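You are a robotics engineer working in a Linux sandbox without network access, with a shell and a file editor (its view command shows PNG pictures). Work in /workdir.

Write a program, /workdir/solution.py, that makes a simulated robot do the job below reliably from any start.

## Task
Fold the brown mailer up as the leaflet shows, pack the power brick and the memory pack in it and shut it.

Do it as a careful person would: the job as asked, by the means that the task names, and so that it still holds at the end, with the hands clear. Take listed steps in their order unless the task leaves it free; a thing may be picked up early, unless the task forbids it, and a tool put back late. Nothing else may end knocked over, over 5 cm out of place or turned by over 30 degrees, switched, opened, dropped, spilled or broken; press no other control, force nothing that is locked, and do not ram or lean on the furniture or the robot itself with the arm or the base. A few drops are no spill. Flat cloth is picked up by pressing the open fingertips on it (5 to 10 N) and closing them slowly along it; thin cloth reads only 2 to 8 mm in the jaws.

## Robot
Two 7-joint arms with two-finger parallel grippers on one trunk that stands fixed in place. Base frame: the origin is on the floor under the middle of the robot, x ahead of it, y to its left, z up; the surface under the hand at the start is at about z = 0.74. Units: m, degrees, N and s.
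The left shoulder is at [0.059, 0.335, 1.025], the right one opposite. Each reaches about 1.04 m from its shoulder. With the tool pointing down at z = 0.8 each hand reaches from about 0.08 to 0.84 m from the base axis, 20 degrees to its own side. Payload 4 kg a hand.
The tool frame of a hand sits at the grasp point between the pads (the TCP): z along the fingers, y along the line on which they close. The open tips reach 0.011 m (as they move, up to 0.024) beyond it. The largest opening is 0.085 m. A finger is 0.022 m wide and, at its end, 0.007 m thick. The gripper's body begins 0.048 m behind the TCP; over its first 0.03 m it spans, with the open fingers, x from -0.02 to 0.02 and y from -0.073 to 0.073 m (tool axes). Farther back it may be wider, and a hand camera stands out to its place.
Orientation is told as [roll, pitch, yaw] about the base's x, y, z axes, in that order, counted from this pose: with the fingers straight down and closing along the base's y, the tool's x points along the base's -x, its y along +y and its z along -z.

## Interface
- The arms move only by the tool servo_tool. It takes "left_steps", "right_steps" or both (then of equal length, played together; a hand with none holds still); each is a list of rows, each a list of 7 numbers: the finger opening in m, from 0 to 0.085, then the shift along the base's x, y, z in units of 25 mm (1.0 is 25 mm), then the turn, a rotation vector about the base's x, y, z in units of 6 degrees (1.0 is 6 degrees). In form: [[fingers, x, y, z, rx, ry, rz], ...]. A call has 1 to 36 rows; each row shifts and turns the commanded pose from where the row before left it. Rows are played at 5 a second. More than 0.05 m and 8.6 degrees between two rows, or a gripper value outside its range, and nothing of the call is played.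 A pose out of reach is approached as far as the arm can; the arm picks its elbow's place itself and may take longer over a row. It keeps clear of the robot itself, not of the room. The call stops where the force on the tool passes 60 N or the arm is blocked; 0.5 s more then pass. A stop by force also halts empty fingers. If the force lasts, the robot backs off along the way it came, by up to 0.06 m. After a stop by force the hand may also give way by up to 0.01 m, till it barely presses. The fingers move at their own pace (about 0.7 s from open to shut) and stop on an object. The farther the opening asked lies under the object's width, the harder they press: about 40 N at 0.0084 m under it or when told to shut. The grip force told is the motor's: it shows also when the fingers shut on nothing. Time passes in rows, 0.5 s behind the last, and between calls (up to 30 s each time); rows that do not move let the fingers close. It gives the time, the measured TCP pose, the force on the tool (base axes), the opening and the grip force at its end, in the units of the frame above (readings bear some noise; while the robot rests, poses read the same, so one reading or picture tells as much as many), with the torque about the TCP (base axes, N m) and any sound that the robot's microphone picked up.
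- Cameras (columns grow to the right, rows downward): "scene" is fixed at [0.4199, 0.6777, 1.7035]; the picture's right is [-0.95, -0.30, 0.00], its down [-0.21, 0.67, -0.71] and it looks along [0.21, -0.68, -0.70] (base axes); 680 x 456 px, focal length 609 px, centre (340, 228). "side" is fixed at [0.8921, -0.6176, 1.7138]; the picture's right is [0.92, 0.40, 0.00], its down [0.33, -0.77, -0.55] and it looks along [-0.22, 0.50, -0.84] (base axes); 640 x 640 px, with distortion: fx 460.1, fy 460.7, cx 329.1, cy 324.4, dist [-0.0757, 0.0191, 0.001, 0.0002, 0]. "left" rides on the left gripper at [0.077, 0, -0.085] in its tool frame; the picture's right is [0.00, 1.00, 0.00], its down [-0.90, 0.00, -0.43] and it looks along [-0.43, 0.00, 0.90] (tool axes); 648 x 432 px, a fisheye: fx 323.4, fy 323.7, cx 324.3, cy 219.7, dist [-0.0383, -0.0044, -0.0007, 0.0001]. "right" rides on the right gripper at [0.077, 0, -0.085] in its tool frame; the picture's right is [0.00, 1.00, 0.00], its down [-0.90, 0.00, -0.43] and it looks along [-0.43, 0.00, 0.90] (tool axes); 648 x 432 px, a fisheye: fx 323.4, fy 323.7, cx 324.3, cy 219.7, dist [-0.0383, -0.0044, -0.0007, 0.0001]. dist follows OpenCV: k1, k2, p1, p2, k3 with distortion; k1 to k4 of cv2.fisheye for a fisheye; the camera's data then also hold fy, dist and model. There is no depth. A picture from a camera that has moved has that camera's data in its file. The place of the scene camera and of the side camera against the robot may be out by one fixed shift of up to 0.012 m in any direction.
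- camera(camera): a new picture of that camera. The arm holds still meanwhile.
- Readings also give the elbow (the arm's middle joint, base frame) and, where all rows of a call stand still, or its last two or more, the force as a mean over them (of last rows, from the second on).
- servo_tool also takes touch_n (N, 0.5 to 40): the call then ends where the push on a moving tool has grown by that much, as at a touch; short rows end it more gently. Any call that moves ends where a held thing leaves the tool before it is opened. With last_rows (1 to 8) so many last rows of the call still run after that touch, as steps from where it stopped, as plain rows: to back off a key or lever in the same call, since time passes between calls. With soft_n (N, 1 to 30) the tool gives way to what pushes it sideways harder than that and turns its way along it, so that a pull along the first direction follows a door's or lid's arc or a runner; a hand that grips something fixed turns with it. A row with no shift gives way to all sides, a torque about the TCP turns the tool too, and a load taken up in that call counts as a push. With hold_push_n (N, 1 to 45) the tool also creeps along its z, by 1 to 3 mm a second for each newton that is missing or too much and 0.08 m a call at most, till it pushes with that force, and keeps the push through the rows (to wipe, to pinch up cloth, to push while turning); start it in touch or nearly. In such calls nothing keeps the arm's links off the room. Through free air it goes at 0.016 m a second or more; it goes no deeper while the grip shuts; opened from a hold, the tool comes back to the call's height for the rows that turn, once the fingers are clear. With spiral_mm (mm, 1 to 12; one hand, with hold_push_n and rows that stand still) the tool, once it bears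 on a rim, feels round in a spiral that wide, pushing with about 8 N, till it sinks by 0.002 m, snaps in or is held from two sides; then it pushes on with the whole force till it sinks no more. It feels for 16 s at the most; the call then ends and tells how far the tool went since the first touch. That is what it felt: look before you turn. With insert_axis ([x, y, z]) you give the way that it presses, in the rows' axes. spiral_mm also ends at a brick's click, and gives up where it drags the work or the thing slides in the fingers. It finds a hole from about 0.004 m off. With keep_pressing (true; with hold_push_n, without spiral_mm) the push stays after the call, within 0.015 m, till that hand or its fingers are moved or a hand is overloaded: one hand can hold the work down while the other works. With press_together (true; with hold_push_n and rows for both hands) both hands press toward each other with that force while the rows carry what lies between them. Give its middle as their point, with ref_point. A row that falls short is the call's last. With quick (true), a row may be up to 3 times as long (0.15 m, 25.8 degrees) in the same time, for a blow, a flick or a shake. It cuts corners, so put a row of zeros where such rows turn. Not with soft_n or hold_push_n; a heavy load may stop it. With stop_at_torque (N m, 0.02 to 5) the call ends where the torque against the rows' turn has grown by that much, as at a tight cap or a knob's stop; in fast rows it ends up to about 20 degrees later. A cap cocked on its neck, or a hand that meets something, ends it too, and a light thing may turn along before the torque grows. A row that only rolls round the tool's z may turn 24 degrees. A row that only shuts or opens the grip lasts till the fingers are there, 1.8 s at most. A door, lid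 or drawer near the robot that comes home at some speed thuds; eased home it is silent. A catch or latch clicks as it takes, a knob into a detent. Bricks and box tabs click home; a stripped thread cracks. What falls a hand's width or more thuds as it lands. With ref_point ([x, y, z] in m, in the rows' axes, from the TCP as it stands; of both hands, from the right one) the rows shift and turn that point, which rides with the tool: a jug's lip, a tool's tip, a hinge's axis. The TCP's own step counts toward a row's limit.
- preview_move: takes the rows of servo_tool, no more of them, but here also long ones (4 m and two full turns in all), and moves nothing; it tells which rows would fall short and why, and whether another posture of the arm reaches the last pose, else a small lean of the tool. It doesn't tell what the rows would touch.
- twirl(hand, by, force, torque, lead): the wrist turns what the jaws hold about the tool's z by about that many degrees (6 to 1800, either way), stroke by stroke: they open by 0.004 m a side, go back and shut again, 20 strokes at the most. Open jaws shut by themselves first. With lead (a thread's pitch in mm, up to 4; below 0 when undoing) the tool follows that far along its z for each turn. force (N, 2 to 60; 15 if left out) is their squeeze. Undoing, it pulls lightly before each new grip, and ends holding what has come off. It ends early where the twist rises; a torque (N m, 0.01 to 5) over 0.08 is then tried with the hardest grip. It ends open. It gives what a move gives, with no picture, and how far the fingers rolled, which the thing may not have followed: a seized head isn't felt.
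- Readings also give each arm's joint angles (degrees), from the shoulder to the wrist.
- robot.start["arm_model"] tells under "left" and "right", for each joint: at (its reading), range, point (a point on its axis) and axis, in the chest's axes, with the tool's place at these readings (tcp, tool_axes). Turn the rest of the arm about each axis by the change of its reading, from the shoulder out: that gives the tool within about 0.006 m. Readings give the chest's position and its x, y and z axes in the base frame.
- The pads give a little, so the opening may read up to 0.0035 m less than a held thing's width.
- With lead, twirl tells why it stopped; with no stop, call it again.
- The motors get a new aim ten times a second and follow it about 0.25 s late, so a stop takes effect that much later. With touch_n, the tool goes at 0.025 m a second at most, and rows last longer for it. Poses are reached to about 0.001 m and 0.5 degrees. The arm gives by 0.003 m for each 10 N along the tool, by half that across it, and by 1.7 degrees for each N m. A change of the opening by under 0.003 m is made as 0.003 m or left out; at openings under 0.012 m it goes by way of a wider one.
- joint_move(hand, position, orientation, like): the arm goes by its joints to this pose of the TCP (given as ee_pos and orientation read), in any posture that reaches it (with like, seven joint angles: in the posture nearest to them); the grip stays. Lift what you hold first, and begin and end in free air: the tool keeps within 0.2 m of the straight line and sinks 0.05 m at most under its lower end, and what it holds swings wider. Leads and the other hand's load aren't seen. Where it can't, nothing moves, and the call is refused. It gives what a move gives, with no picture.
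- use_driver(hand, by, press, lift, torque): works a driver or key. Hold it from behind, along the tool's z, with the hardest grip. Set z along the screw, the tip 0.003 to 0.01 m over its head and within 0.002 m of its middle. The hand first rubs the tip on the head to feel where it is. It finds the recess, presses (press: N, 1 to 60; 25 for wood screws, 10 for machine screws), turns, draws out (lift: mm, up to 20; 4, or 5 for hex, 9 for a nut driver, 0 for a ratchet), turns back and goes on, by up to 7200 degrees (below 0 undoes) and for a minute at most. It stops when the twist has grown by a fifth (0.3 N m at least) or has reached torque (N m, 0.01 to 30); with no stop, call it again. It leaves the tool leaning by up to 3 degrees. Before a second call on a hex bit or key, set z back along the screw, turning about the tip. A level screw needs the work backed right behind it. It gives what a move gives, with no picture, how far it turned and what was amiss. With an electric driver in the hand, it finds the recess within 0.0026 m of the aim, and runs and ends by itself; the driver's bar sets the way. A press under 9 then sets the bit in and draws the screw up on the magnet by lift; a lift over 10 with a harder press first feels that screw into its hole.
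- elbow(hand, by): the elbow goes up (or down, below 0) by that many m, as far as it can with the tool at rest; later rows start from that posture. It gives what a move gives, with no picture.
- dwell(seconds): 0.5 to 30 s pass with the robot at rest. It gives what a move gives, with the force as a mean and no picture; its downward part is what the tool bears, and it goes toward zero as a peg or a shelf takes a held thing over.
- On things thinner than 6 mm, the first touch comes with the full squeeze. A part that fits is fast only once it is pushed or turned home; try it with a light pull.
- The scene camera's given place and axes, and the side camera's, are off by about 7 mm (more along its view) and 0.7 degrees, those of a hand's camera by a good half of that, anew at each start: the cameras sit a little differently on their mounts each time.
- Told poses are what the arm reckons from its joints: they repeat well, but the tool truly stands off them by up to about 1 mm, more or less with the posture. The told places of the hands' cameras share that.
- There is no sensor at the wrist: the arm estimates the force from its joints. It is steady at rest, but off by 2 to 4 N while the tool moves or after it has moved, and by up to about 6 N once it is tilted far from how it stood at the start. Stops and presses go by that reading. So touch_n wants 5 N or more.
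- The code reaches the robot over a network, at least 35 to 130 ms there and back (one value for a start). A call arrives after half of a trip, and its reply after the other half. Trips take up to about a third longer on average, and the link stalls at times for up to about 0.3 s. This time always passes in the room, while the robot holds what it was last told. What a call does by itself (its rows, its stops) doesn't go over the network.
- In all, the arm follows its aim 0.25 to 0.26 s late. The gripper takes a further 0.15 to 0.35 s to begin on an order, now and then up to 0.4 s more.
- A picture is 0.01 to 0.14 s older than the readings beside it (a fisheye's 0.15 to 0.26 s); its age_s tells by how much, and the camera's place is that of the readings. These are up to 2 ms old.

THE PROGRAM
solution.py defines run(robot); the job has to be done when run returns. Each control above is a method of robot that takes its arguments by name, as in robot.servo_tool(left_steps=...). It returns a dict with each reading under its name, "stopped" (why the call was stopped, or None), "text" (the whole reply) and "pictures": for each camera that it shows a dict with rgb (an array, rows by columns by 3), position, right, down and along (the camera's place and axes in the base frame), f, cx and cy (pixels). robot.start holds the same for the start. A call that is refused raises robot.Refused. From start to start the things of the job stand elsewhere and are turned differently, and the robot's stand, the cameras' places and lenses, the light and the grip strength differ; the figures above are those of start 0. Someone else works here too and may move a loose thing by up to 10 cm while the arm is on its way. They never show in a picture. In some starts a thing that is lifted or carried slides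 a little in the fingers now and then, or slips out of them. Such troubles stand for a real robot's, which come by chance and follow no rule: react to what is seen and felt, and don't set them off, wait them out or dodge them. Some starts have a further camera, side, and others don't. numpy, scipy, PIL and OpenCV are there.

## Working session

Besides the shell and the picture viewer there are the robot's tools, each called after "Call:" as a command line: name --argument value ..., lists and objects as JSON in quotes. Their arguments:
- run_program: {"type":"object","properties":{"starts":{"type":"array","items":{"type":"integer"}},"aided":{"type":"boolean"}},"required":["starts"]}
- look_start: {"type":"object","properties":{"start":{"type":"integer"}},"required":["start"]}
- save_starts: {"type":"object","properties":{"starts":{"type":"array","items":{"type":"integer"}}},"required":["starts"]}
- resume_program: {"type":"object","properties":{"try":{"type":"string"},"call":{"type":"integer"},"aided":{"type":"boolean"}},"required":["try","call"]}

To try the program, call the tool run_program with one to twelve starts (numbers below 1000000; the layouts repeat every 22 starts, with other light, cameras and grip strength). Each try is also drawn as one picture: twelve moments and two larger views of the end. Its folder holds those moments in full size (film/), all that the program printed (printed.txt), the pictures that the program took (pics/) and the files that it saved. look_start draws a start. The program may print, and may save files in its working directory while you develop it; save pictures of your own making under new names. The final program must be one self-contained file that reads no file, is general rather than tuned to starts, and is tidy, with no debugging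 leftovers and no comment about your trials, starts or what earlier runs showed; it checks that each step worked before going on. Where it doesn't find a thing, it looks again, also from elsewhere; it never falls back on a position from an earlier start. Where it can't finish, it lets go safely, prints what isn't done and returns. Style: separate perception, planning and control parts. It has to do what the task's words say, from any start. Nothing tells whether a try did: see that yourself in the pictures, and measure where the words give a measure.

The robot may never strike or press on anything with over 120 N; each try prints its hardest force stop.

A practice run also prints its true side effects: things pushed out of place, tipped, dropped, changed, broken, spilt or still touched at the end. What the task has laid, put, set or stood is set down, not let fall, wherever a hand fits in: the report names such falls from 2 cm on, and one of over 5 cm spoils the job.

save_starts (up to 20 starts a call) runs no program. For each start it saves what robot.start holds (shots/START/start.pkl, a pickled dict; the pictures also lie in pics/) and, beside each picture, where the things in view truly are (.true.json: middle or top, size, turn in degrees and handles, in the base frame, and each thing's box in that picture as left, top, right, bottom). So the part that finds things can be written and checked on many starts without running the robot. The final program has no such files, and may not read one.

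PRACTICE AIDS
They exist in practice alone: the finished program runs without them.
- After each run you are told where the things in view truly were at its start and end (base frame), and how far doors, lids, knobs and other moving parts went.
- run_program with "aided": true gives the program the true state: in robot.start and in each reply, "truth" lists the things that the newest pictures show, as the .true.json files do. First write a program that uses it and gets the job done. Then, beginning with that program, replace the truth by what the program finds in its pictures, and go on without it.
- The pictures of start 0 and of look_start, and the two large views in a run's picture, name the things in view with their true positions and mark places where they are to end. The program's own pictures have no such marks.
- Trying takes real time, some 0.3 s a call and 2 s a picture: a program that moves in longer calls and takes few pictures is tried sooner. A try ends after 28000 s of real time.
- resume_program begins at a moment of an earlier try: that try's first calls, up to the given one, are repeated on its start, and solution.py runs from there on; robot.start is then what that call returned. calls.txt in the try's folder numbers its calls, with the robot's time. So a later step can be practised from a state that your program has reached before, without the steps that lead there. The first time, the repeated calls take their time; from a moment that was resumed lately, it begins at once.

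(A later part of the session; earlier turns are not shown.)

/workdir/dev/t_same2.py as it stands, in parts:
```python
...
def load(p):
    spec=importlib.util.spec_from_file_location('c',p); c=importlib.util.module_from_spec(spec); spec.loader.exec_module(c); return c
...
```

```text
truly, at the start (base frame, m): brown mailer middle [0.566, 0.066, 0.741], turned -131.0 degrees; power brick middle [0.646, 0.382, 0.752], turned -108.0 degrees; brown mailer inside top [0.569, 0.064, 0.743], turned -131.0 degrees; memory pack middle [0.813, -0.275, 0.749], turned -63.0 degrees; brown mailer left front ear middle [0.579, 0.224, 0.741], turned to -0.0 degrees (shut 90.0, open 0.0); brown mailer front wall middle [0.494, 0.129, 0.741], turned to 0.0 degrees (shut 90.0, open 0.0); brown mailer left outer wall middle [0.657, 0.17, 0.741], turned to 0.0 degrees (shut 90.0, open 0.0); brown mailer left wall top middle [0.681, 0.198, 0.741], turned to 0.0 degrees (shut 90.0, open 0.0); brown mailer left inner wall middle [0.705, 0.226, 0.741], turned to 0.0 degrees (shut 90.0, open 0.0); brown mailer right front ear middle [0.411, 0.032, 0.741], turned to -0.0 degrees (shut 90.0, open 0.0); brown mailer left back ear middle [0.721, 0.1, 0.741], turned to 0.0 degrees (shut 90.0, open 0.0); brown mailer right outer wall middle [0.476, -0.037, 0.741], turned to 0.0 degrees (shut 90.0, open 0.0); brown mailer back wall middle [0.638, 0.003, 0.741], turned to -0.0 degrees (shut 90.0, open 0.0); brown mailer right wall top middle [0.451, -0.065, 0.741], turned to 0.0 degrees (shut 90.0, open 0.0)
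truly, at the end (base frame, m): brown mailer middle [0.552, 0.033, 0.741], turned -89.0 degrees; power brick middle [0.559, 0.049, 0.755], turned 0.0 degrees; brown mailer inside top [0.556, 0.033, 0.743], turned -89.0 degrees; memory pack middle [0.565, -0.02, 0.752], turned 6.0 degrees; brown mailer right wall top middle [0.553, -0.067, 0.809], turned to 93.1 degrees (shut 90.0, open 0.0); brown mailer left wall top middle [0.551, 0.133, 0.809], turned to 92.8 degrees (shut 90.0, open 0.0); brown mailer right front ear middle [0.519, -0.067, 0.775], turned to 89.5 degrees (shut 90.0, open 0.0); brown mailer left front ear middle [0.516, 0.133, 0.775], turned to 89.5 degrees (shut 90.0, open 0.0); brown mailer right outer wall middle [0.553, -0.07, 0.776], turned to 89.6 degrees (shut 90.0, open 0.0); brown mailer right lid wing middle [0.554, -0.058, 0.782], turned to 92.7 degrees (shut 90.0, open 0.0); brown mailer left outer wall middle [0.551, 0.137, 0.776], turned to 89.6 degrees (shut 90.0, open 0.0); brown mailer left lid wing middle [0.551, 0.124, 0.782], turned to 92.7 degrees (shut 90.0, open 0.0); brown mailer right inner wall middle [0.553, -0.063, 0.776], turned to 86.3 degrees (shut 90.0, open 0.0); brown mailer left inner wall middle [0.551, 0.129, 0.776], turned to 86.6 degrees (shut 90.0, open 0.0); brown mailer right back ear middle [0.587, -0.067, 0.774], turned to 89.6 degrees (shut 90.0, open 0.0); brown mailer left back ear middle [0.584, 0.134, 0.774], turned to 89.6 degrees (shut 90.0, open 0.0)
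truly, parts that move: brown mailer left front ear turns from 90 (shut) to 0 (open) degrees: -0 at the start, -1.8 to 147.9 on the way, 89.5 at the end; brown mailer front wall turns from 90 (shut) to 0 (open) degrees: 0 at the start, 0 to 135.2 on the way, 89.3 at the end; brown mailer left outer wall turns from 90 (shut) to 0 (open) degrees: 0 at the start, -0.1 to 90.4 on the way, 89.6 at the end; brown mailer left wall top turns from 90 (shut) to 0 (open) degrees: 0 at the start, 0 to 98.6 on the way, 92.8 at the end; brown mailer left inner wall turns from 90 (shut) to 0 (open) degrees: 0 at the start, 0 to 109.3 on the way, 86.6 at the end; brown mailer right front ear turns from 90 (shut) to 0 (open) degrees: -0 at the start, -1.8 to 147.2 on the way, 89.5 at the end; brown mailer left back ear turns from 90 (shut) to 0 (open) degrees: 0 at the start, -3.7 to 152.3 on the way, 89.6 at the end; brown mailer right outer wall turns from 90 (shut) to 0 (open) degrees: 0 at the start, 0 to 93 on the way, 89.6 at the end
The mailer is folded, packed and shut.

start 190: the program ran to its end; ended at 1124 s after 443 calls; force stops 0; side effects: none; picture: runs/132_start190/film.png
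truly, at the start (base frame, m): brown mailer middle [0.557, 0.087, 0.741], turned -69.0 degrees; power brick middle [0.634, 0.39, 0.752], turned -59.0 degrees; brown mailer inside top [0.561, 0.088, 0.743], turned -69.0 degrees; memory pack middle [0.699, -0.349, 0.749], turned 80.0 degrees; brown mailer right front ear middle [0.516, -0.067, 0.741], turned to -0.0 degrees (shut 90.0, open 0.0); brown mailer right inner wall middle [0.634, -0.11, 0.741], turned to 0.0 degrees (shut 90.0, open 0.0); brown mailer right wall top middle [0.621, -0.076, 0.741], turned to 0.0 degrees (shut 90.0, open 0.0); brown mailer right outer wall middle [0.607, -0.041, 0.741], turned to 0.0 degrees (shut 90.0, open 0.0); brown mailer left wall top middle [0.493, 0.249, 0.741], turned to 0.0 degrees (shut 90.0, open 0.0); brown mailer left inner wall middle [0.48, 0.284, 0.741], turned to 0.0 degrees (shut 90.0, open 0.0); brown mailer left outer wall middle [0.507, 0.215, 0.741], turned to 0.0 degrees (shut 90.0, open 0.0); brown mailer front wall middle [0.468, 0.052, 0.741], turned to 0.0 degrees (shut 90.0, open 0.0); brown mailer left front ear middle [0.423, 0.171, 0.741], turned to -0.0 degrees (shut 90.0, open 0.0); brown mailer right back ear middle [0.691, 0.002, 0.741], turned to 0.0 degrees (shut 90.0, open 0.0); brown mailer left back ear middle [0.598, 0.24, 0.741], turned to 0.0 degrees (shut 90.0, open 0.0); brown mailer back wall middle [0.646, 0.121, 0.741], turned to -0.0 degrees (shut 90.0, open 0.0)
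truly, at the end (base frame, m): brown mailer middle [0.56, 0.033, 0.741], turned -88.0 degrees; power brick middle [0.565, 0.049, 0.755], turned 1.0 degrees; brown mailer inside top [0.564, 0.034, 0.743], turned -88.0 degrees; memory pack middle [0.571, -0.021, 0.752], turned 4.0 degrees; brown mailer left wall top middle [0.556, 0.134, 0.809], turned to 92.4 degrees (shut 90.0, open 0.0); brown mailer right wall top middle [0.564, -0.067, 0.809], turned to 91.4 degrees (shut 90.0, open 0.0); brown mailer left front ear middle [0.522, 0.132, 0.775], turned to 89.5 degrees (shut 90.0, open 0.0); brown mailer right front ear middle [0.53, -0.068, 0.775], turned to 89.5 degrees (shut 90.0, open 0.0); brown mailer left outer wall middle [0.556, 0.137, 0.776], turned to 89.6 degrees (shut 90.0, open 0.0); brown mailer left lid wing middle [0.557, 0.125, 0.782], turned to 90.5 degrees (shut 90.0, open 0.0); brown mailer left inner wall middle [0.556, 0.13, 0.776], turned to 87.0 degrees (shut 90.0, open 0.0); brown mailer right outer wall middle [0.564, -0.07, 0.776], turned to 89.6 degrees (shut 90.0, open 0.0); brown mailer right lid wing middle [0.564, -0.058, 0.782], turned to 91.0 degrees (shut 90.0, open 0.0); brown mailer right inner wall middle [0.564, -0.063, 0.776], turned to 88.0 degrees (shut 90.0, open 0.0); brown mailer left back ear middle [0.589, 0.135, 0.774], turned to 89.6 degrees (shut 90.0, open 0.0); brown mailer right back ear middle [0.597, -0.065, 0.774], turned to 89.6 degrees (shut 90.0, open 0.0)
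truly, parts that move: brown mailer right front ear turns from 90 (shut) to 0 (open) degrees: -0 at the start, -2.1 to 147.5 on the way, 89.5 at the end; brown mailer right inner wall turns from 90 (shut) to 0 (open) degrees: 0 at the start, 0 to 109.4 on the way, 88 at the end; brown mailer right wall top turns from 90 (shut) to 0 (open) degrees: 0 at the start, 0 to 98.5 on the way, 91.4 at the end; brown mailer right outer wall turns from 90 (shut) to 0 (open) degrees: 0 at the start, 0 to 93.1 on the way, 89.6 at the end; brown mailer left wall top turns from 90 (shut) to 0 (open) degrees: 0 at the start, 0 to 98.8 on the way, 92.4 at the end; brown mailer left inner wall turns from 90 (shut) to 0 (open) degrees: 0 at the start, 0 to 105.1 on the way, 87 at the end; brown mailer left outer wall turns from 90 (shut) to 0 (open) degrees: 0 at the start, -0.1 to 90.4 on the way, 89.6 at the end; brown mailer front wall turns from 90 (shut) to 0 (open) degrees: 0 at the start, 0 to 135.5 on the way, 89.3 at the end
Trying again: the right hand does not hold what it should
Trying again: the right hand did not land on the card
The mailer is folded, packed and shut.

start 191: the program ran to its end; ended at 1119 s after 444 calls; force stops 0; side effects: none; picture: runs/132_start191/film.png
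truly, at the start (base frame, m): brown mailer middle [0.519, 0.09, 0.741], turned -60.0 degrees; power brick middle [0.772, 0.35, 0.752], turned -64.0 degrees; brown mailer inside top [0.522, 0.092, 0.743], turned -60.0 degrees; memory pack middle [0.74, -0.161, 0.749], turned 113.0 degrees; brown mailer left back ear middle [0.537, 0.248, 0.741], turned to 0.0 degrees (shut 90.0, open 0.0); brown mailer left lid wing middle [0.625, 0.287, 0.741], turned to 0.0 degrees (shut 90.0, open 0.0); brown mailer left inner wall middle [0.413, 0.274, 0.741], turned to 0.0 degrees (shut 90.0, open 0.0); brown mailer left wall top middle [0.432, 0.242, 0.741], turned to 0.0 degrees (shut 90.0, open 0.0); brown mailer left outer wall middle [0.45, 0.21, 0.741], turned to 0.0 degrees (shut 90.0, open 0.0); brown mailer right front ear middle [0.501, -0.067, 0.741], turned to -0.0 degrees (shut 90.0, open 0.0); brown mailer right wall top middle [0.606, -0.061, 0.741], turned to 0.0 degrees (shut 90.0, open 0.0); brown mailer right inner wall middle [0.624, -0.093, 0.741], turned to 0.0 degrees (shut 90.0, open 0.0); brown mailer right outer wall middle [0.587, -0.029, 0.741], turned to 0.0 degrees (shut 90.0, open 0.0); brown mailer back wall middle [0.602, 0.138, 0.741], turned to -0.0 degrees (shut 90.0, open 0.0); brown mailer lid middle [0.683, 0.185, 0.741], turned to -0.0 degrees (shut 90.0, open 0.0); brown mailer left front ear middle [0.374, 0.154, 0.741], turned to -0.0 degrees (shut 90.0, open 0.0)
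truly, at the end (base frame, m): brown mailer middle [0.553, 0.035, 0.741], turned -90.0 degrees; power brick middle [0.559, 0.051, 0.755], turned 0.0 degrees; memory pack middle [0.565, -0.019, 0.752], turned -174.0 degrees; brown mailer right wall top middle [0.554, -0.065, 0.809], turned to 92.2 degrees (shut 90.0, open 0.0); brown mailer left wall top middle [0.552, 0.135, 0.809], turned to 92.6 degrees (shut 90.0, open 0.0); brown mailer right front ear middle [0.52, -0.066, 0.775], turned to 89.5 degrees (shut 90.0, open 0.0); brown mailer left front ear middle [0.518, 0.135, 0.775], turned to 89.5 degrees (shut 90.0, open 0.0); brown mailer right outer wall middle [0.554, -0.069, 0.776], turned to 89.6 degrees (shut 90.0, open 0.0); brown mailer right lid wing middle [0.554, -0.057, 0.782], turned to 90.9 degrees (shut 90.0, open 0.0); brown mailer left outer wall middle [0.552, 0.138, 0.776], turned to 89.6 degrees (shut 90.0, open 0.0); brown mailer left lid wing middle [0.553, 0.127, 0.782], turned to 89.8 degrees (shut 90.0, open 0.0); brown mailer right inner wall middle [0.554, -0.061, 0.776], turned to 87.2 degrees (shut 90.0, open 0.0); brown mailer left inner wall middle [0.552, 0.131, 0.776], turned to 86.7 degrees (shut 90.0, open 0.0); brown mailer right back ear middle [0.587, -0.065, 0.774], turned to 89.6 degrees (shut 90.0, open 0.0); brown mailer left back ear middle [0.585, 0.135, 0.774], turned to 89.6 degrees (shut 90.0, open 0.0); brown mailer lid middle [0.553, 0.035, 0.807], turned to 91.0 degrees (shut 90.0, open 0.0)
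truly, parts that move: brown mailer left back ear turns from 90 (shut) to 0 (open) degrees: 0 at the start, -3.6 to 149.7 on the way, 89.6 at the end; brown mailer left lid wing turns from 90 (shut) to 0 (open) degrees: 0 at the start, -1.2 to 155.1 on the way, 89.8 at the end; brown mailer left inner wall turns from 90 (shut) to 0 (open) degrees: 0 at the start, 0 to 105.6 on the way, 86.7 at the end; brown mailer left wall top turns from 90 (shut) to 0 (open) degrees: 0 at the start, 0 to 99.4 on the way, 92.6 at the end; brown mailer left outer wall turns from 90 (shut) to 0 (open) degrees: 0 at the start, -0.1 to 90.4 on the way, 89.6 at the end; brown mailer right front ear turns from 90 (shut) to 0 (open) degrees: -0 at the start, -1.4 to 148.4 on the way, 89.5 at the end; brown mailer right wall top turns from 90 (shut) to 0 (open) degrees: 0 at the start, 0 to 98.1 on the way, 92.2 at the end; brown mailer right inner wall turns from 90 (shut) to 0 (open) degrees: 0 at the start, 0 to 104.2 on the way, 87.2 at the end
The mailer is folded, packed and shut.

start 192: the program ran to its end; ended at 1064 s after 406 calls; force stops 0; side effects: none; picture: runs/132_start192/film.png
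truly, at the start (base frame, m): brown mailer middle [0.599, 0.003, 0.741], turned -94.0 degrees; power brick middle [0.735, 0.278, 0.752], turned -146.0 degrees; brown mailer inside top [0.603, 0.003, 0.743], turned -94.0 degrees; memory pack middle [0.802, -0.39, 0.749], turned 58.0 degrees
truly, at the end (base frame, m): brown mailer middle [0.553, 0.034, 0.741], turned -89.0 degrees; power brick middle [0.559, 0.049, 0.755], turned -179.0 degrees; brown mailer inside top [0.557, 0.034, 0.743], turned -89.0 degrees; memory pack middle [0.565, -0.02, 0.752], turned 7.0 degrees; brown mailer left wall top middle [0.552, 0.134, 0.809], turned to 92.5 degrees (shut 90.0, open 0.0); brown mailer right wall top middle [0.555, -0.067, 0.809], turned to 92.7 degrees (shut 90.0, open 0.0); brown mailer left front ear middle [0.517, 0.133, 0.775], turned to 89.5 degrees (shut 90.0, open 0.0); brown mailer right front ear middle [0.521, -0.067, 0.775], turned to 89.5 degrees (shut 90.0, open 0.0); brown mailer left outer wall middle [0.552, 0.137, 0.776], turned to 89.6 degrees (shut 90.0, open 0.0); brown mailer left lid wing middle [0.553, 0.124, 0.782], turned to 93.1 degrees (shut 90.0, open 0.0); brown mailer right outer wall middle [0.555, -0.07, 0.776], turned to 89.6 degrees (shut 90.0, open 0.0); brown mailer right lid wing middle [0.555, -0.058, 0.782], turned to 91.4 degrees (shut 90.0, open 0.0); brown mailer left inner wall middle [0.552, 0.13, 0.776], turned to 86.9 degrees (shut 90.0, open 0.0); brown mailer right inner wall middle [0.555, -0.063, 0.776], turned to 86.7 degrees (shut 90.0, open 0.0); brown mailer left back ear middle [0.585, 0.134, 0.774], turned to 89.6 degrees (shut 90.0, open 0.0); brown mailer right back ear middle [0.588, -0.066, 0.774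], turned to 89.6 degrees (shut 90.0, open 0.0)
truly, parts that move: brown mailer right front ear turns from 90 (shut) to 0 (open) degrees: -0 at the start, -2.4 to 147.8 on the way, 89.5 at the end; brown mailer right inner wall turns from 90 (shut) to 0 (open) degrees: 0 at the start, 0 to 109.9 on the way, 86.7 at the end; brown mailer right wall top turns from 90 (shut) to 0 (open) degrees: 0 at the start, 0 to 98.5 on the way, 92.7 at the end; brown mailer left front ear turns from 90 (shut) to 0 (open) degrees: -0 at the start, -2.4 to 151.3 on the way, 89.5 at the end; brown mailer right outer wall turns from 90 (shut) to 0 (open) degrees: 0 at the start, 0 to 92.9 on the way, 89.6 at the end; brown mailer left inner wall turns from 90 (shut) to 0 (open) degrees: 0 at the start, 0 to 109.3 on the way, 86.9 at the end; brown mailer left wall top turns from 90 (shut) to 0 (open) degrees: 0 at the start, 0 to 98.6 on the way, 92.5 at the end; brown mailer left outer wall turns from 90 (shut) to 0 (open) degrees: 0 at the start, -0.1 to 90.4 on the way, 89.6 at the end
The mailer is folded, packed and shut.

start 193: the program ran to its end; ended at 1137 s after 436 calls; force stops 0; side effects: none; picture: runs/132_start193/film.png
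truly, at the start (base frame, m): brown mailer middle [0.517, 0.004, 0.741], turned -100.0 degrees; power brick middle [0.593, 0.294, 0.752], turned -24.0 degrees; brown mailer inside top [0.521, 0.004, 0.743], turned -100.0 degrees; memory pack middle [0.592, -0.272, 0.749], turned -140.0 degrees; brown mailer right inner wall middle [0.481, -0.204, 0.741], turned to 0.0 degrees (shut 90.0, open 0.0); brown mailer right wall top middle [0.488, -0.168, 0.741], turned to 0.0 degrees (shut 90.0, open 0.0); brown mailer right outer wall middle [0.494, -0.131, 0.741], turned to 0.0 degrees (shut 90.0, open 0.0); brown mailer left front ear middle [0.446, 0.146, 0.741], turned to -0.0 degrees (shut 90.0, open 0.0); brown mailer right back ear middle [0.589, -0.137, 0.741], turned to 0.0 degrees (shut 90.0, open 0.0); brown mailer left outer wall middle [0.541, 0.14, 0.741], turned to 0.0 degrees (shut 90.0, open 0.0); brown mailer left wall top middle [0.547, 0.177, 0.741], turned to 0.0 degrees (shut 90.0, open 0.0); brown mailer right front ear middle [0.403, -0.105, 0.741], turned to -0.0 degrees (shut 90.0, open 0.0); brown mailer left inner wall middle [0.553, 0.213, 0.741], turned to 0.0 degrees (shut 90.0, open 0.0); brown mailer front wall middle [0.424, 0.02, 0.741], turned to 0.0 degrees (shut 90.0, open 0.0); brown mailer right lid wing middle [0.685, -0.144, 0.741], turned to 0.0 degrees (shut 90.0, open 0.0); brown mailer back wall middle [0.612, -0.012, 0.741], turned to -0.0 degrees (shut 90.0, open 0.0)
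truly, at the end (base frame, m): brown mailer middle [0.555, 0.038, 0.741], turned -91.0 degrees; power brick middle [0.562, 0.055, 0.755], turned -1.0 degrees; brown mailer inside top [0.559, 0.038, 0.743], turned -91.0 degrees; memory pack middle [0.566, -0.016, 0.752], turned 4.0 degrees; brown mailer right wall top middle [0.553, -0.062, 0.809], turned to 92.6 degrees (shut 90.0, open 0.0); brown mailer left wall top middle [0.557, 0.138, 0.809], turned to 93.1 degrees (shut 90.0, open 0.0); brown mailer right front ear middle [0.519, -0.062, 0.775], turned to 89.5 degrees (shut 90.0, open 0.0); brown mailer left front ear middle [0.523, 0.139, 0.775], turned to 89.5 degrees (shut 90.0, open 0.0); brown mailer right outer wall middle [0.553, -0.066, 0.776], turned to 89.6 degrees (shut 90.0, open 0.0); brown mailer right lid wing middle [0.554, -0.053, 0.782], turned to 92.0 degrees (shut 90.0, open 0.0); brown mailer right inner wall middle [0.553, -0.058, 0.776], turned to 86.8 degrees (shut 90.0, open 0.0); brown mailer left outer wall middle [0.557, 0.141, 0.776], turned to 89.6 degrees (shut 90.0, open 0.0); brown mailer left lid wing middle [0.558, 0.129, 0.782], turned to 92.6 degrees (shut 90.0, open 0.0); brown mailer left inner wall middle [0.557, 0.134, 0.776], turned to 86.2 degrees (shut 90.0, open 0.0); brown mailer right back ear middle [0.586, -0.063, 0.774], turned to 89.6 degrees (shut 90.0, open 0.0); brown mailer left back ear middle [0.59, 0.137, 0.774], turned to 89.6 degrees (shut 90.0, open 0.0)
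truly, parts that move: brown mailer right inner wall turns from 90 (shut) to 0 (open) degrees: 0 at the start, 0 to 108.3 on the way, 86.8 at the end; brown mailer right wall top turns from 90 (shut) to 0 (open) degrees: 0 at the start, 0 to 98.7 on the way, 92.6 at the end; brown mailer right outer wall turns from 90 (shut) to 0 (open) degrees: 0 at the start, 0 to 92.9 on the way, 89.6 at the end; brown mailer left front ear turns from 90 (shut) to 0 (open) degrees: -0 at the start, -2.7 to 150.4 on the way, 89.5 at the end; brown mailer right back ear turns from 90 (shut) to 0 (open) degrees: 0 at the start, -1 to 148.3 on the way, 89.6 at the end; brown mailer left outer wall turns from 90 (shut) to 0 (open) degrees: 0 at the start, -0.1 to 90.4 on the way, 89.6 at the end; brown mailer left wall top turns from 90 (shut) to 0 (open) degrees: 0 at the start, 0 to 99.6 on the way, 93.1 at the end; brown mailer right front ear turns from 90 (shut) to 0 (open) degrees: -0 at the start, -2.7 to 147.3 on the way, 89.5 at the end
Trying again: the right hand does not hold what it should
Trying again: the right hand does not hold what it should
The mailer is folded, packed and shut.
```

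```bash
cd /workdir && cmp solution.py dev/solution_131.py && echo same; wc -l solution.py; ls; ls runs | grep '^13[12]'; ls runs/132_start190; ls runs/132_start190/film; ls runs/132_start190/pics | tail -8
```

```text
same
2284 solution.py
dev
parts
parts_bak_054
parts_bak_068
parts_bak_070
parts_bak_078
parts_bak_088
parts_bak_094
parts_bak_106
parts_bak_124
parts_bak_128
parts_bak_131
pics
runs
shots
solution.py
start0
view
131_start172
131_start173
131_start174
131_start175
131_start176
131_start177
131_start178
131_start179
131_start180
131_start181
131_start182
131_start183
132_start184
132_start185
132_start186
132_start187
132_start188
132_start189
132_start190
132_start191
132_start192
132_start193
calls.txt
film
film.png
pics
printed.txt
solution.py
00_0s.png
01_35s.png
02_91s.png
03_120s.png
04_186s.png
05_241s.png
06_350s.png
07_439s.png
08_614s.png
09_767s.png
10_1009s.png
11_1124s.png
473_right.json
473_right.png
478_right.json
478_right.png
492_left.json
492_left.png
493_right.json
493_right.png
```

```bash
cd /workdir && for s in 184 185 186 187 188 189 190 191 192 193; do echo "== $s"; cat runs/132_start$s/printed.txt | cut -c1-200; done
```

```text
== 184
The mailer is folded, packed and shut.
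== 185
The mailer is folded, packed and shut.
== 186
The mailer is folded, packed and shut.
== 187
The mailer is folded, packed and shut.
== 188
The mailer is folded, packed and shut.
== 189
The mailer is folded, packed and shut.
== 190
Trying again: the right hand does not hold what it should
Trying again: the right hand did not land on the card
The mailer is folded, packed and shut.
== 191
The mailer is folded, packed and shut.
== 192
The mailer is folded, packed and shut.
== 193
Trying again: the right hand does not hold what it should
Trying again: the right hand does not hold what it should
The mailer is folded, packed and shut.
```

```bash
cd /workdir && cat > dev/mont132.py <<'EOF'
import glob, json, numpy as np, cv2
from PIL import Image, ImageDraw
tiles=[]
for s in range(184,194):
    f=sorted(glob.glob(f'runs/132_start{s}/pics/*_left.png'))[-1]
    im=Image.open(f).convert('RGB')
    d=json.load(open(f[:-4]+'.json'))
    p=np.array([0.553,0.035,0.78])-np.array(d['position'])
    v=np.array([p@np.array(d['right']),p@np.array(d['down']),p@np.array(d['along'])])
    r=np.hypot(v[0],v[1]); th=np.arctan2(r,v[2])
    u=d['cx']+d['f']*th*v[0]/max(r,1e-9); w=d['cy']+d['f']*th*v[1]/max(r,1e-9)
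    t=im.crop((int(u-150),int(w-125),int(u+150),int(w+125))).resize((450,375),Image.LANCZOS)
    ImageDraw.Draw(t).text((4,4),str(s),fill=(255,255,0))
    tiles.append(t)
M=Image.new('RGB',(450*4,375*3))
for i,t in enumerate(tiles): M.paste(t,(450*(i%4),375*(i//4)))
M.save('view/end132.png')
EOF
python3 dev/mont132.py; for s in 190 193; do echo "== $s"; wc -l runs/132_start$s/calls.txt; head -3 runs/132_start$s/calls.txt | cut -c1-250; done
```

```text
== 190
443 runs/132_start190/calls.txt
1 7.7 s servo_tool
2 8.5 s joint_move
3 9.7 s joint_move
== 193
436 runs/132_start193/calls.txt
1 7.7 s servo_tool
2 9.2 s joint_move
3 10.0 s joint_move
```

View /workdir/view/end132.png

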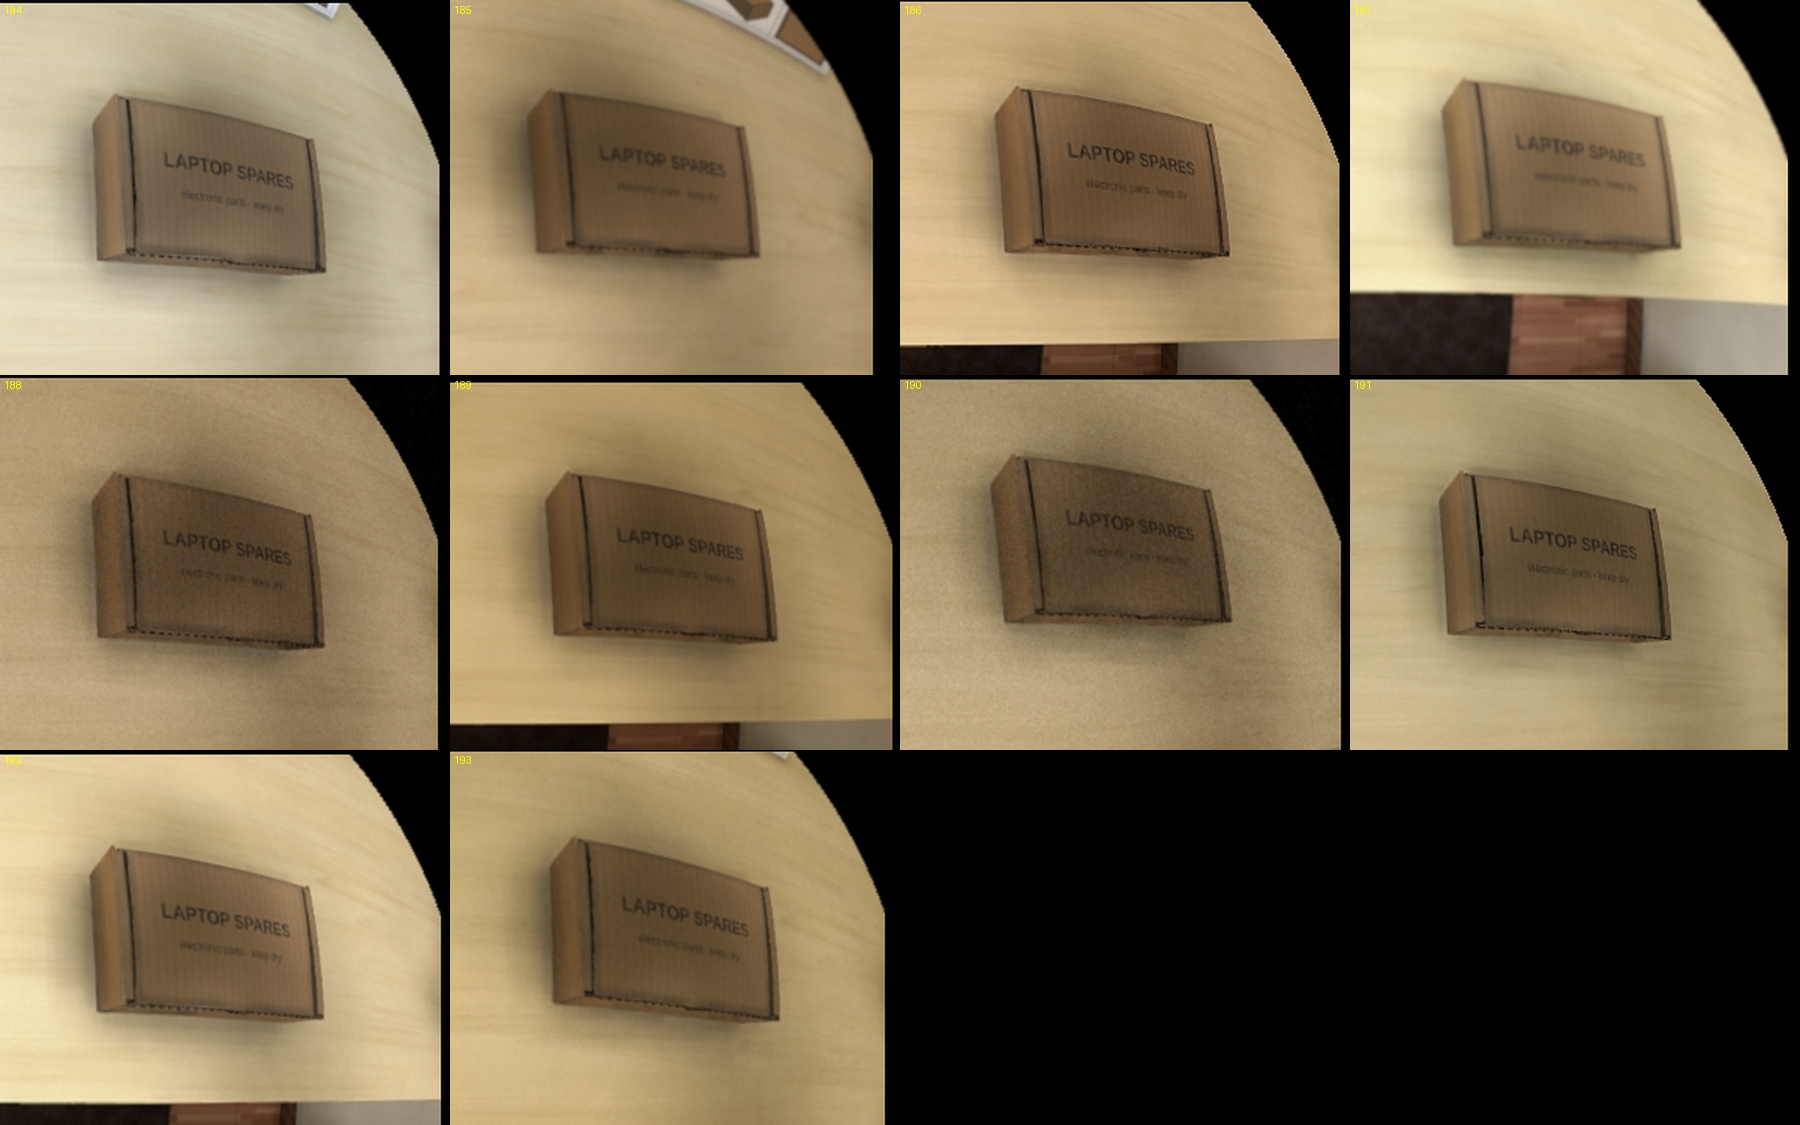

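```bash
cd /workdir && grep -n "does not hold what it should" -B14 -A4 solution.py | head -80; grep -n "def check_grip\|def grip\|def holds\|\.hold(\|\.pinch(\|def pinch\|def hold" solution.py; for s in 190 193; do echo "== $s"; grep -v "servo_tool$" runs/132_start$s/calls.txt | awk '{printf "%s ", $0; if (NR%6==0) print ""}' | cut -c1-220 | head -50; echo; done
```

```text
1884-            self.anchor(hand)
1885-        self.check_grips()
1886-        if max(shortfalls, default=0) > 6:
1887-            raise Trouble("a pose is out of reach")
1888-        if stopped and "held thing left" not in stopped:
1889-            raise Trouble(stopped)
1890-        for hand, preload in self.preloads.items() if stopped else ():
1891-            self.move(move(hand, self.aims[hand].shifted(preload), stride=8, settle=1))
1892-        return done
1893-
1894-    def check_grips(self):
1895-        for hand, least, most in list(self.grips.values()):
1896-            if not least <= self.measured(hand).opening <= most:
1897-                del self.grips[hand]
1898:                raise Trouble(f"the {hand} hand does not hold what it should")
1899-
1900-    def squeeze(self, hand, most, shakes=8):
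1901-        """Card that sticks on the pads slips on when the hand is shaken a little."""
1902-        aim = self.aims[hand]
1178:def hold_down(mailer, hand, x, y, attitude, z=None, above=130):
1424:    def pinching(self, opening, z=13):
1524:def hold_side_wall(mailer):
1894:    def check_grips(self):
== 190
2 8.5 s joint_move 3 9.7 s joint_move 4 9.8 s camera 5 10.0 s camera 7 12.1 s camera 9 14.2 s camera 
13 23.4 s camera 15 27.5 s camera 18 38.4 s camera 22 48.9 s camera 24 53.0 s camera 27 64.0 s camera 
31 78.3 s camera 43 107.3 s camera 44 107.4 s camera 51 124.5 s camera 52 124.6 s camera 53 130.4 s joint_move 
58 139.7 s camera 62 159.9 s dwell 69 178.9 s camera 70 179.1 s camera 71 185.6 s joint_move 82 209.1 s camera 
83 209.2 s camera 84 213.1 s joint_move 100 257.2 s dwell 107 277.1 s camera 108 277.2 s camera 109 281.4 s joint_move 
120 305.5 s camera 121 305.6 s camera 122 310.0 s joint_move 127 319.4 s camera 130 334.4 s dwell 135 354.4 s dwell 
142 370.4 s camera 143 370.5 s camera 148 382.9 s camera 151 398.5 s dwell 156 417.0 s dwell 163 434.4 s camera 
164 434.5 s camera 165 439.1 s joint_move 181 475.8 s dwell 188 492.9 s camera 189 493.1 s camera 190 499.8 s joint_move 
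191 503.3 s joint_move 207 540.3 s dwell 214 558.4 s camera 215 558.5 s camera 216 565.0 s joint_move 221 574.3 s camera 
236 608.5 s dwell 264 661.6 s camera 265 661.7 s camera 266 669.1 s joint_move 271 678.6 s camera 291 733.2 s camera 
292 733.4 s camera 293 743.9 s joint_move 304 766.6 s camera 305 766.8 s camera 306 772.5 s joint_move 308 777.4 s camera 
315 790.9 s camera 316 791.0 s camera 318 798.7 s camera 325 816.8 s camera 334 837.4 s camera 335 837.5 s camera 
344 864.9 s camera 345 865.0 s camera 347 873.8 s camera 353 882.8 s camera 362 902.5 s camera 363 902.6 s camera 
368 913.8 s camera 371 930.1 s dwell 378 948.1 s camera 379 948.2 s camera 387 969.5 s camera 388 969.7 s camera 
393 982.2 s camera 396 997.9 s dwell 403 1014.9 s camera 404 1015.1 s camera 409 1027.3 s camera 414 1049.0 s dwell 
422 1070.2 s camera 423 1070.3 s camera 428 1083.4 s camera 436 1108.5 s dwell 442 1124.0 s camera 443 1124.1 s camera 

== 193
2 9.2 s joint_move 3 10.0 s joint_move 4 10.2 s camera 5 10.3 s camera 7 12.4 s camera 9 14.6 s camera 
13 24.0 s camera 15 28.3 s camera 18 39.4 s camera 22 50.1 s camera 24 54.3 s camera 27 65.5 s camera 
31 77.2 s camera 41 99.8 s camera 42 100.0 s camera 44 108.8 s camera 56 139.9 s camera 57 140.1 s camera 
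64 155.3 s camera 65 155.5 s camera 66 163.3 s joint_move 71 172.8 s camera 75 193.4 s dwell 82 213.1 s camera 
83 213.3 s camera 84 220.0 s joint_move 95 243.8 s camera 96 243.9 s camera 97 247.6 s joint_move 113 293.0 s dwell 
120 313.8 s camera 121 314.0 s camera 122 318.2 s joint_move 133 343.8 s camera 134 344.0 s camera 135 348.0 s joint_move 
140 357.8 s camera 143 373.1 s dwell 148 391.9 s dwell 155 409.8 s camera 156 410.2 s camera 161 423.0 s camera 
164 438.1 s dwell 169 458.2 s dwell 176 475.9 s camera 177 476.1 s camera 193 517.4 s dwell 200 535.7 s camera 
201 535.9 s camera 202 543.6 s joint_move 203 546.9 s joint_move 219 584.4 s dwell 226 603.6 s camera 227 603.8 s camera 
228 609.3 s joint_move 233 618.8 s camera 249 655.5 s dwell 276 713.5 s camera 277 713.7 s camera 278 722.8 s joint_move 
283 732.6 s camera 303 787.8 s camera 304 788.0 s camera 306 802.1 s camera 312 811.1 s camera 319 826.7 s camera 
320 826.9 s camera 323 838.0 s camera 329 846.0 s camera 338 866.6 s camera 339 866.8 s camera 348 894.4 s camera 
349 894.6 s camera 351 903.8 s camera 357 913.4 s camera 366 933.5 s camera 367 933.7 s camera 372 944.8 s camera 
375 961.4 s dwell 382 979.0 s camera 383 979.2 s camera 388 992.7 s camera 391 1009.2 s dwell 398 1027.6 s camera 
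399 1027.8 s camera 404 1040.6 s camera 409 1062.5 s dwell 417 1083.8 s camera 418 1084.0 s camera 423 1097.6 s camera 
429 1120.3 s dwell 435 1136.9 s camera 436 1137.1 s camera 
```

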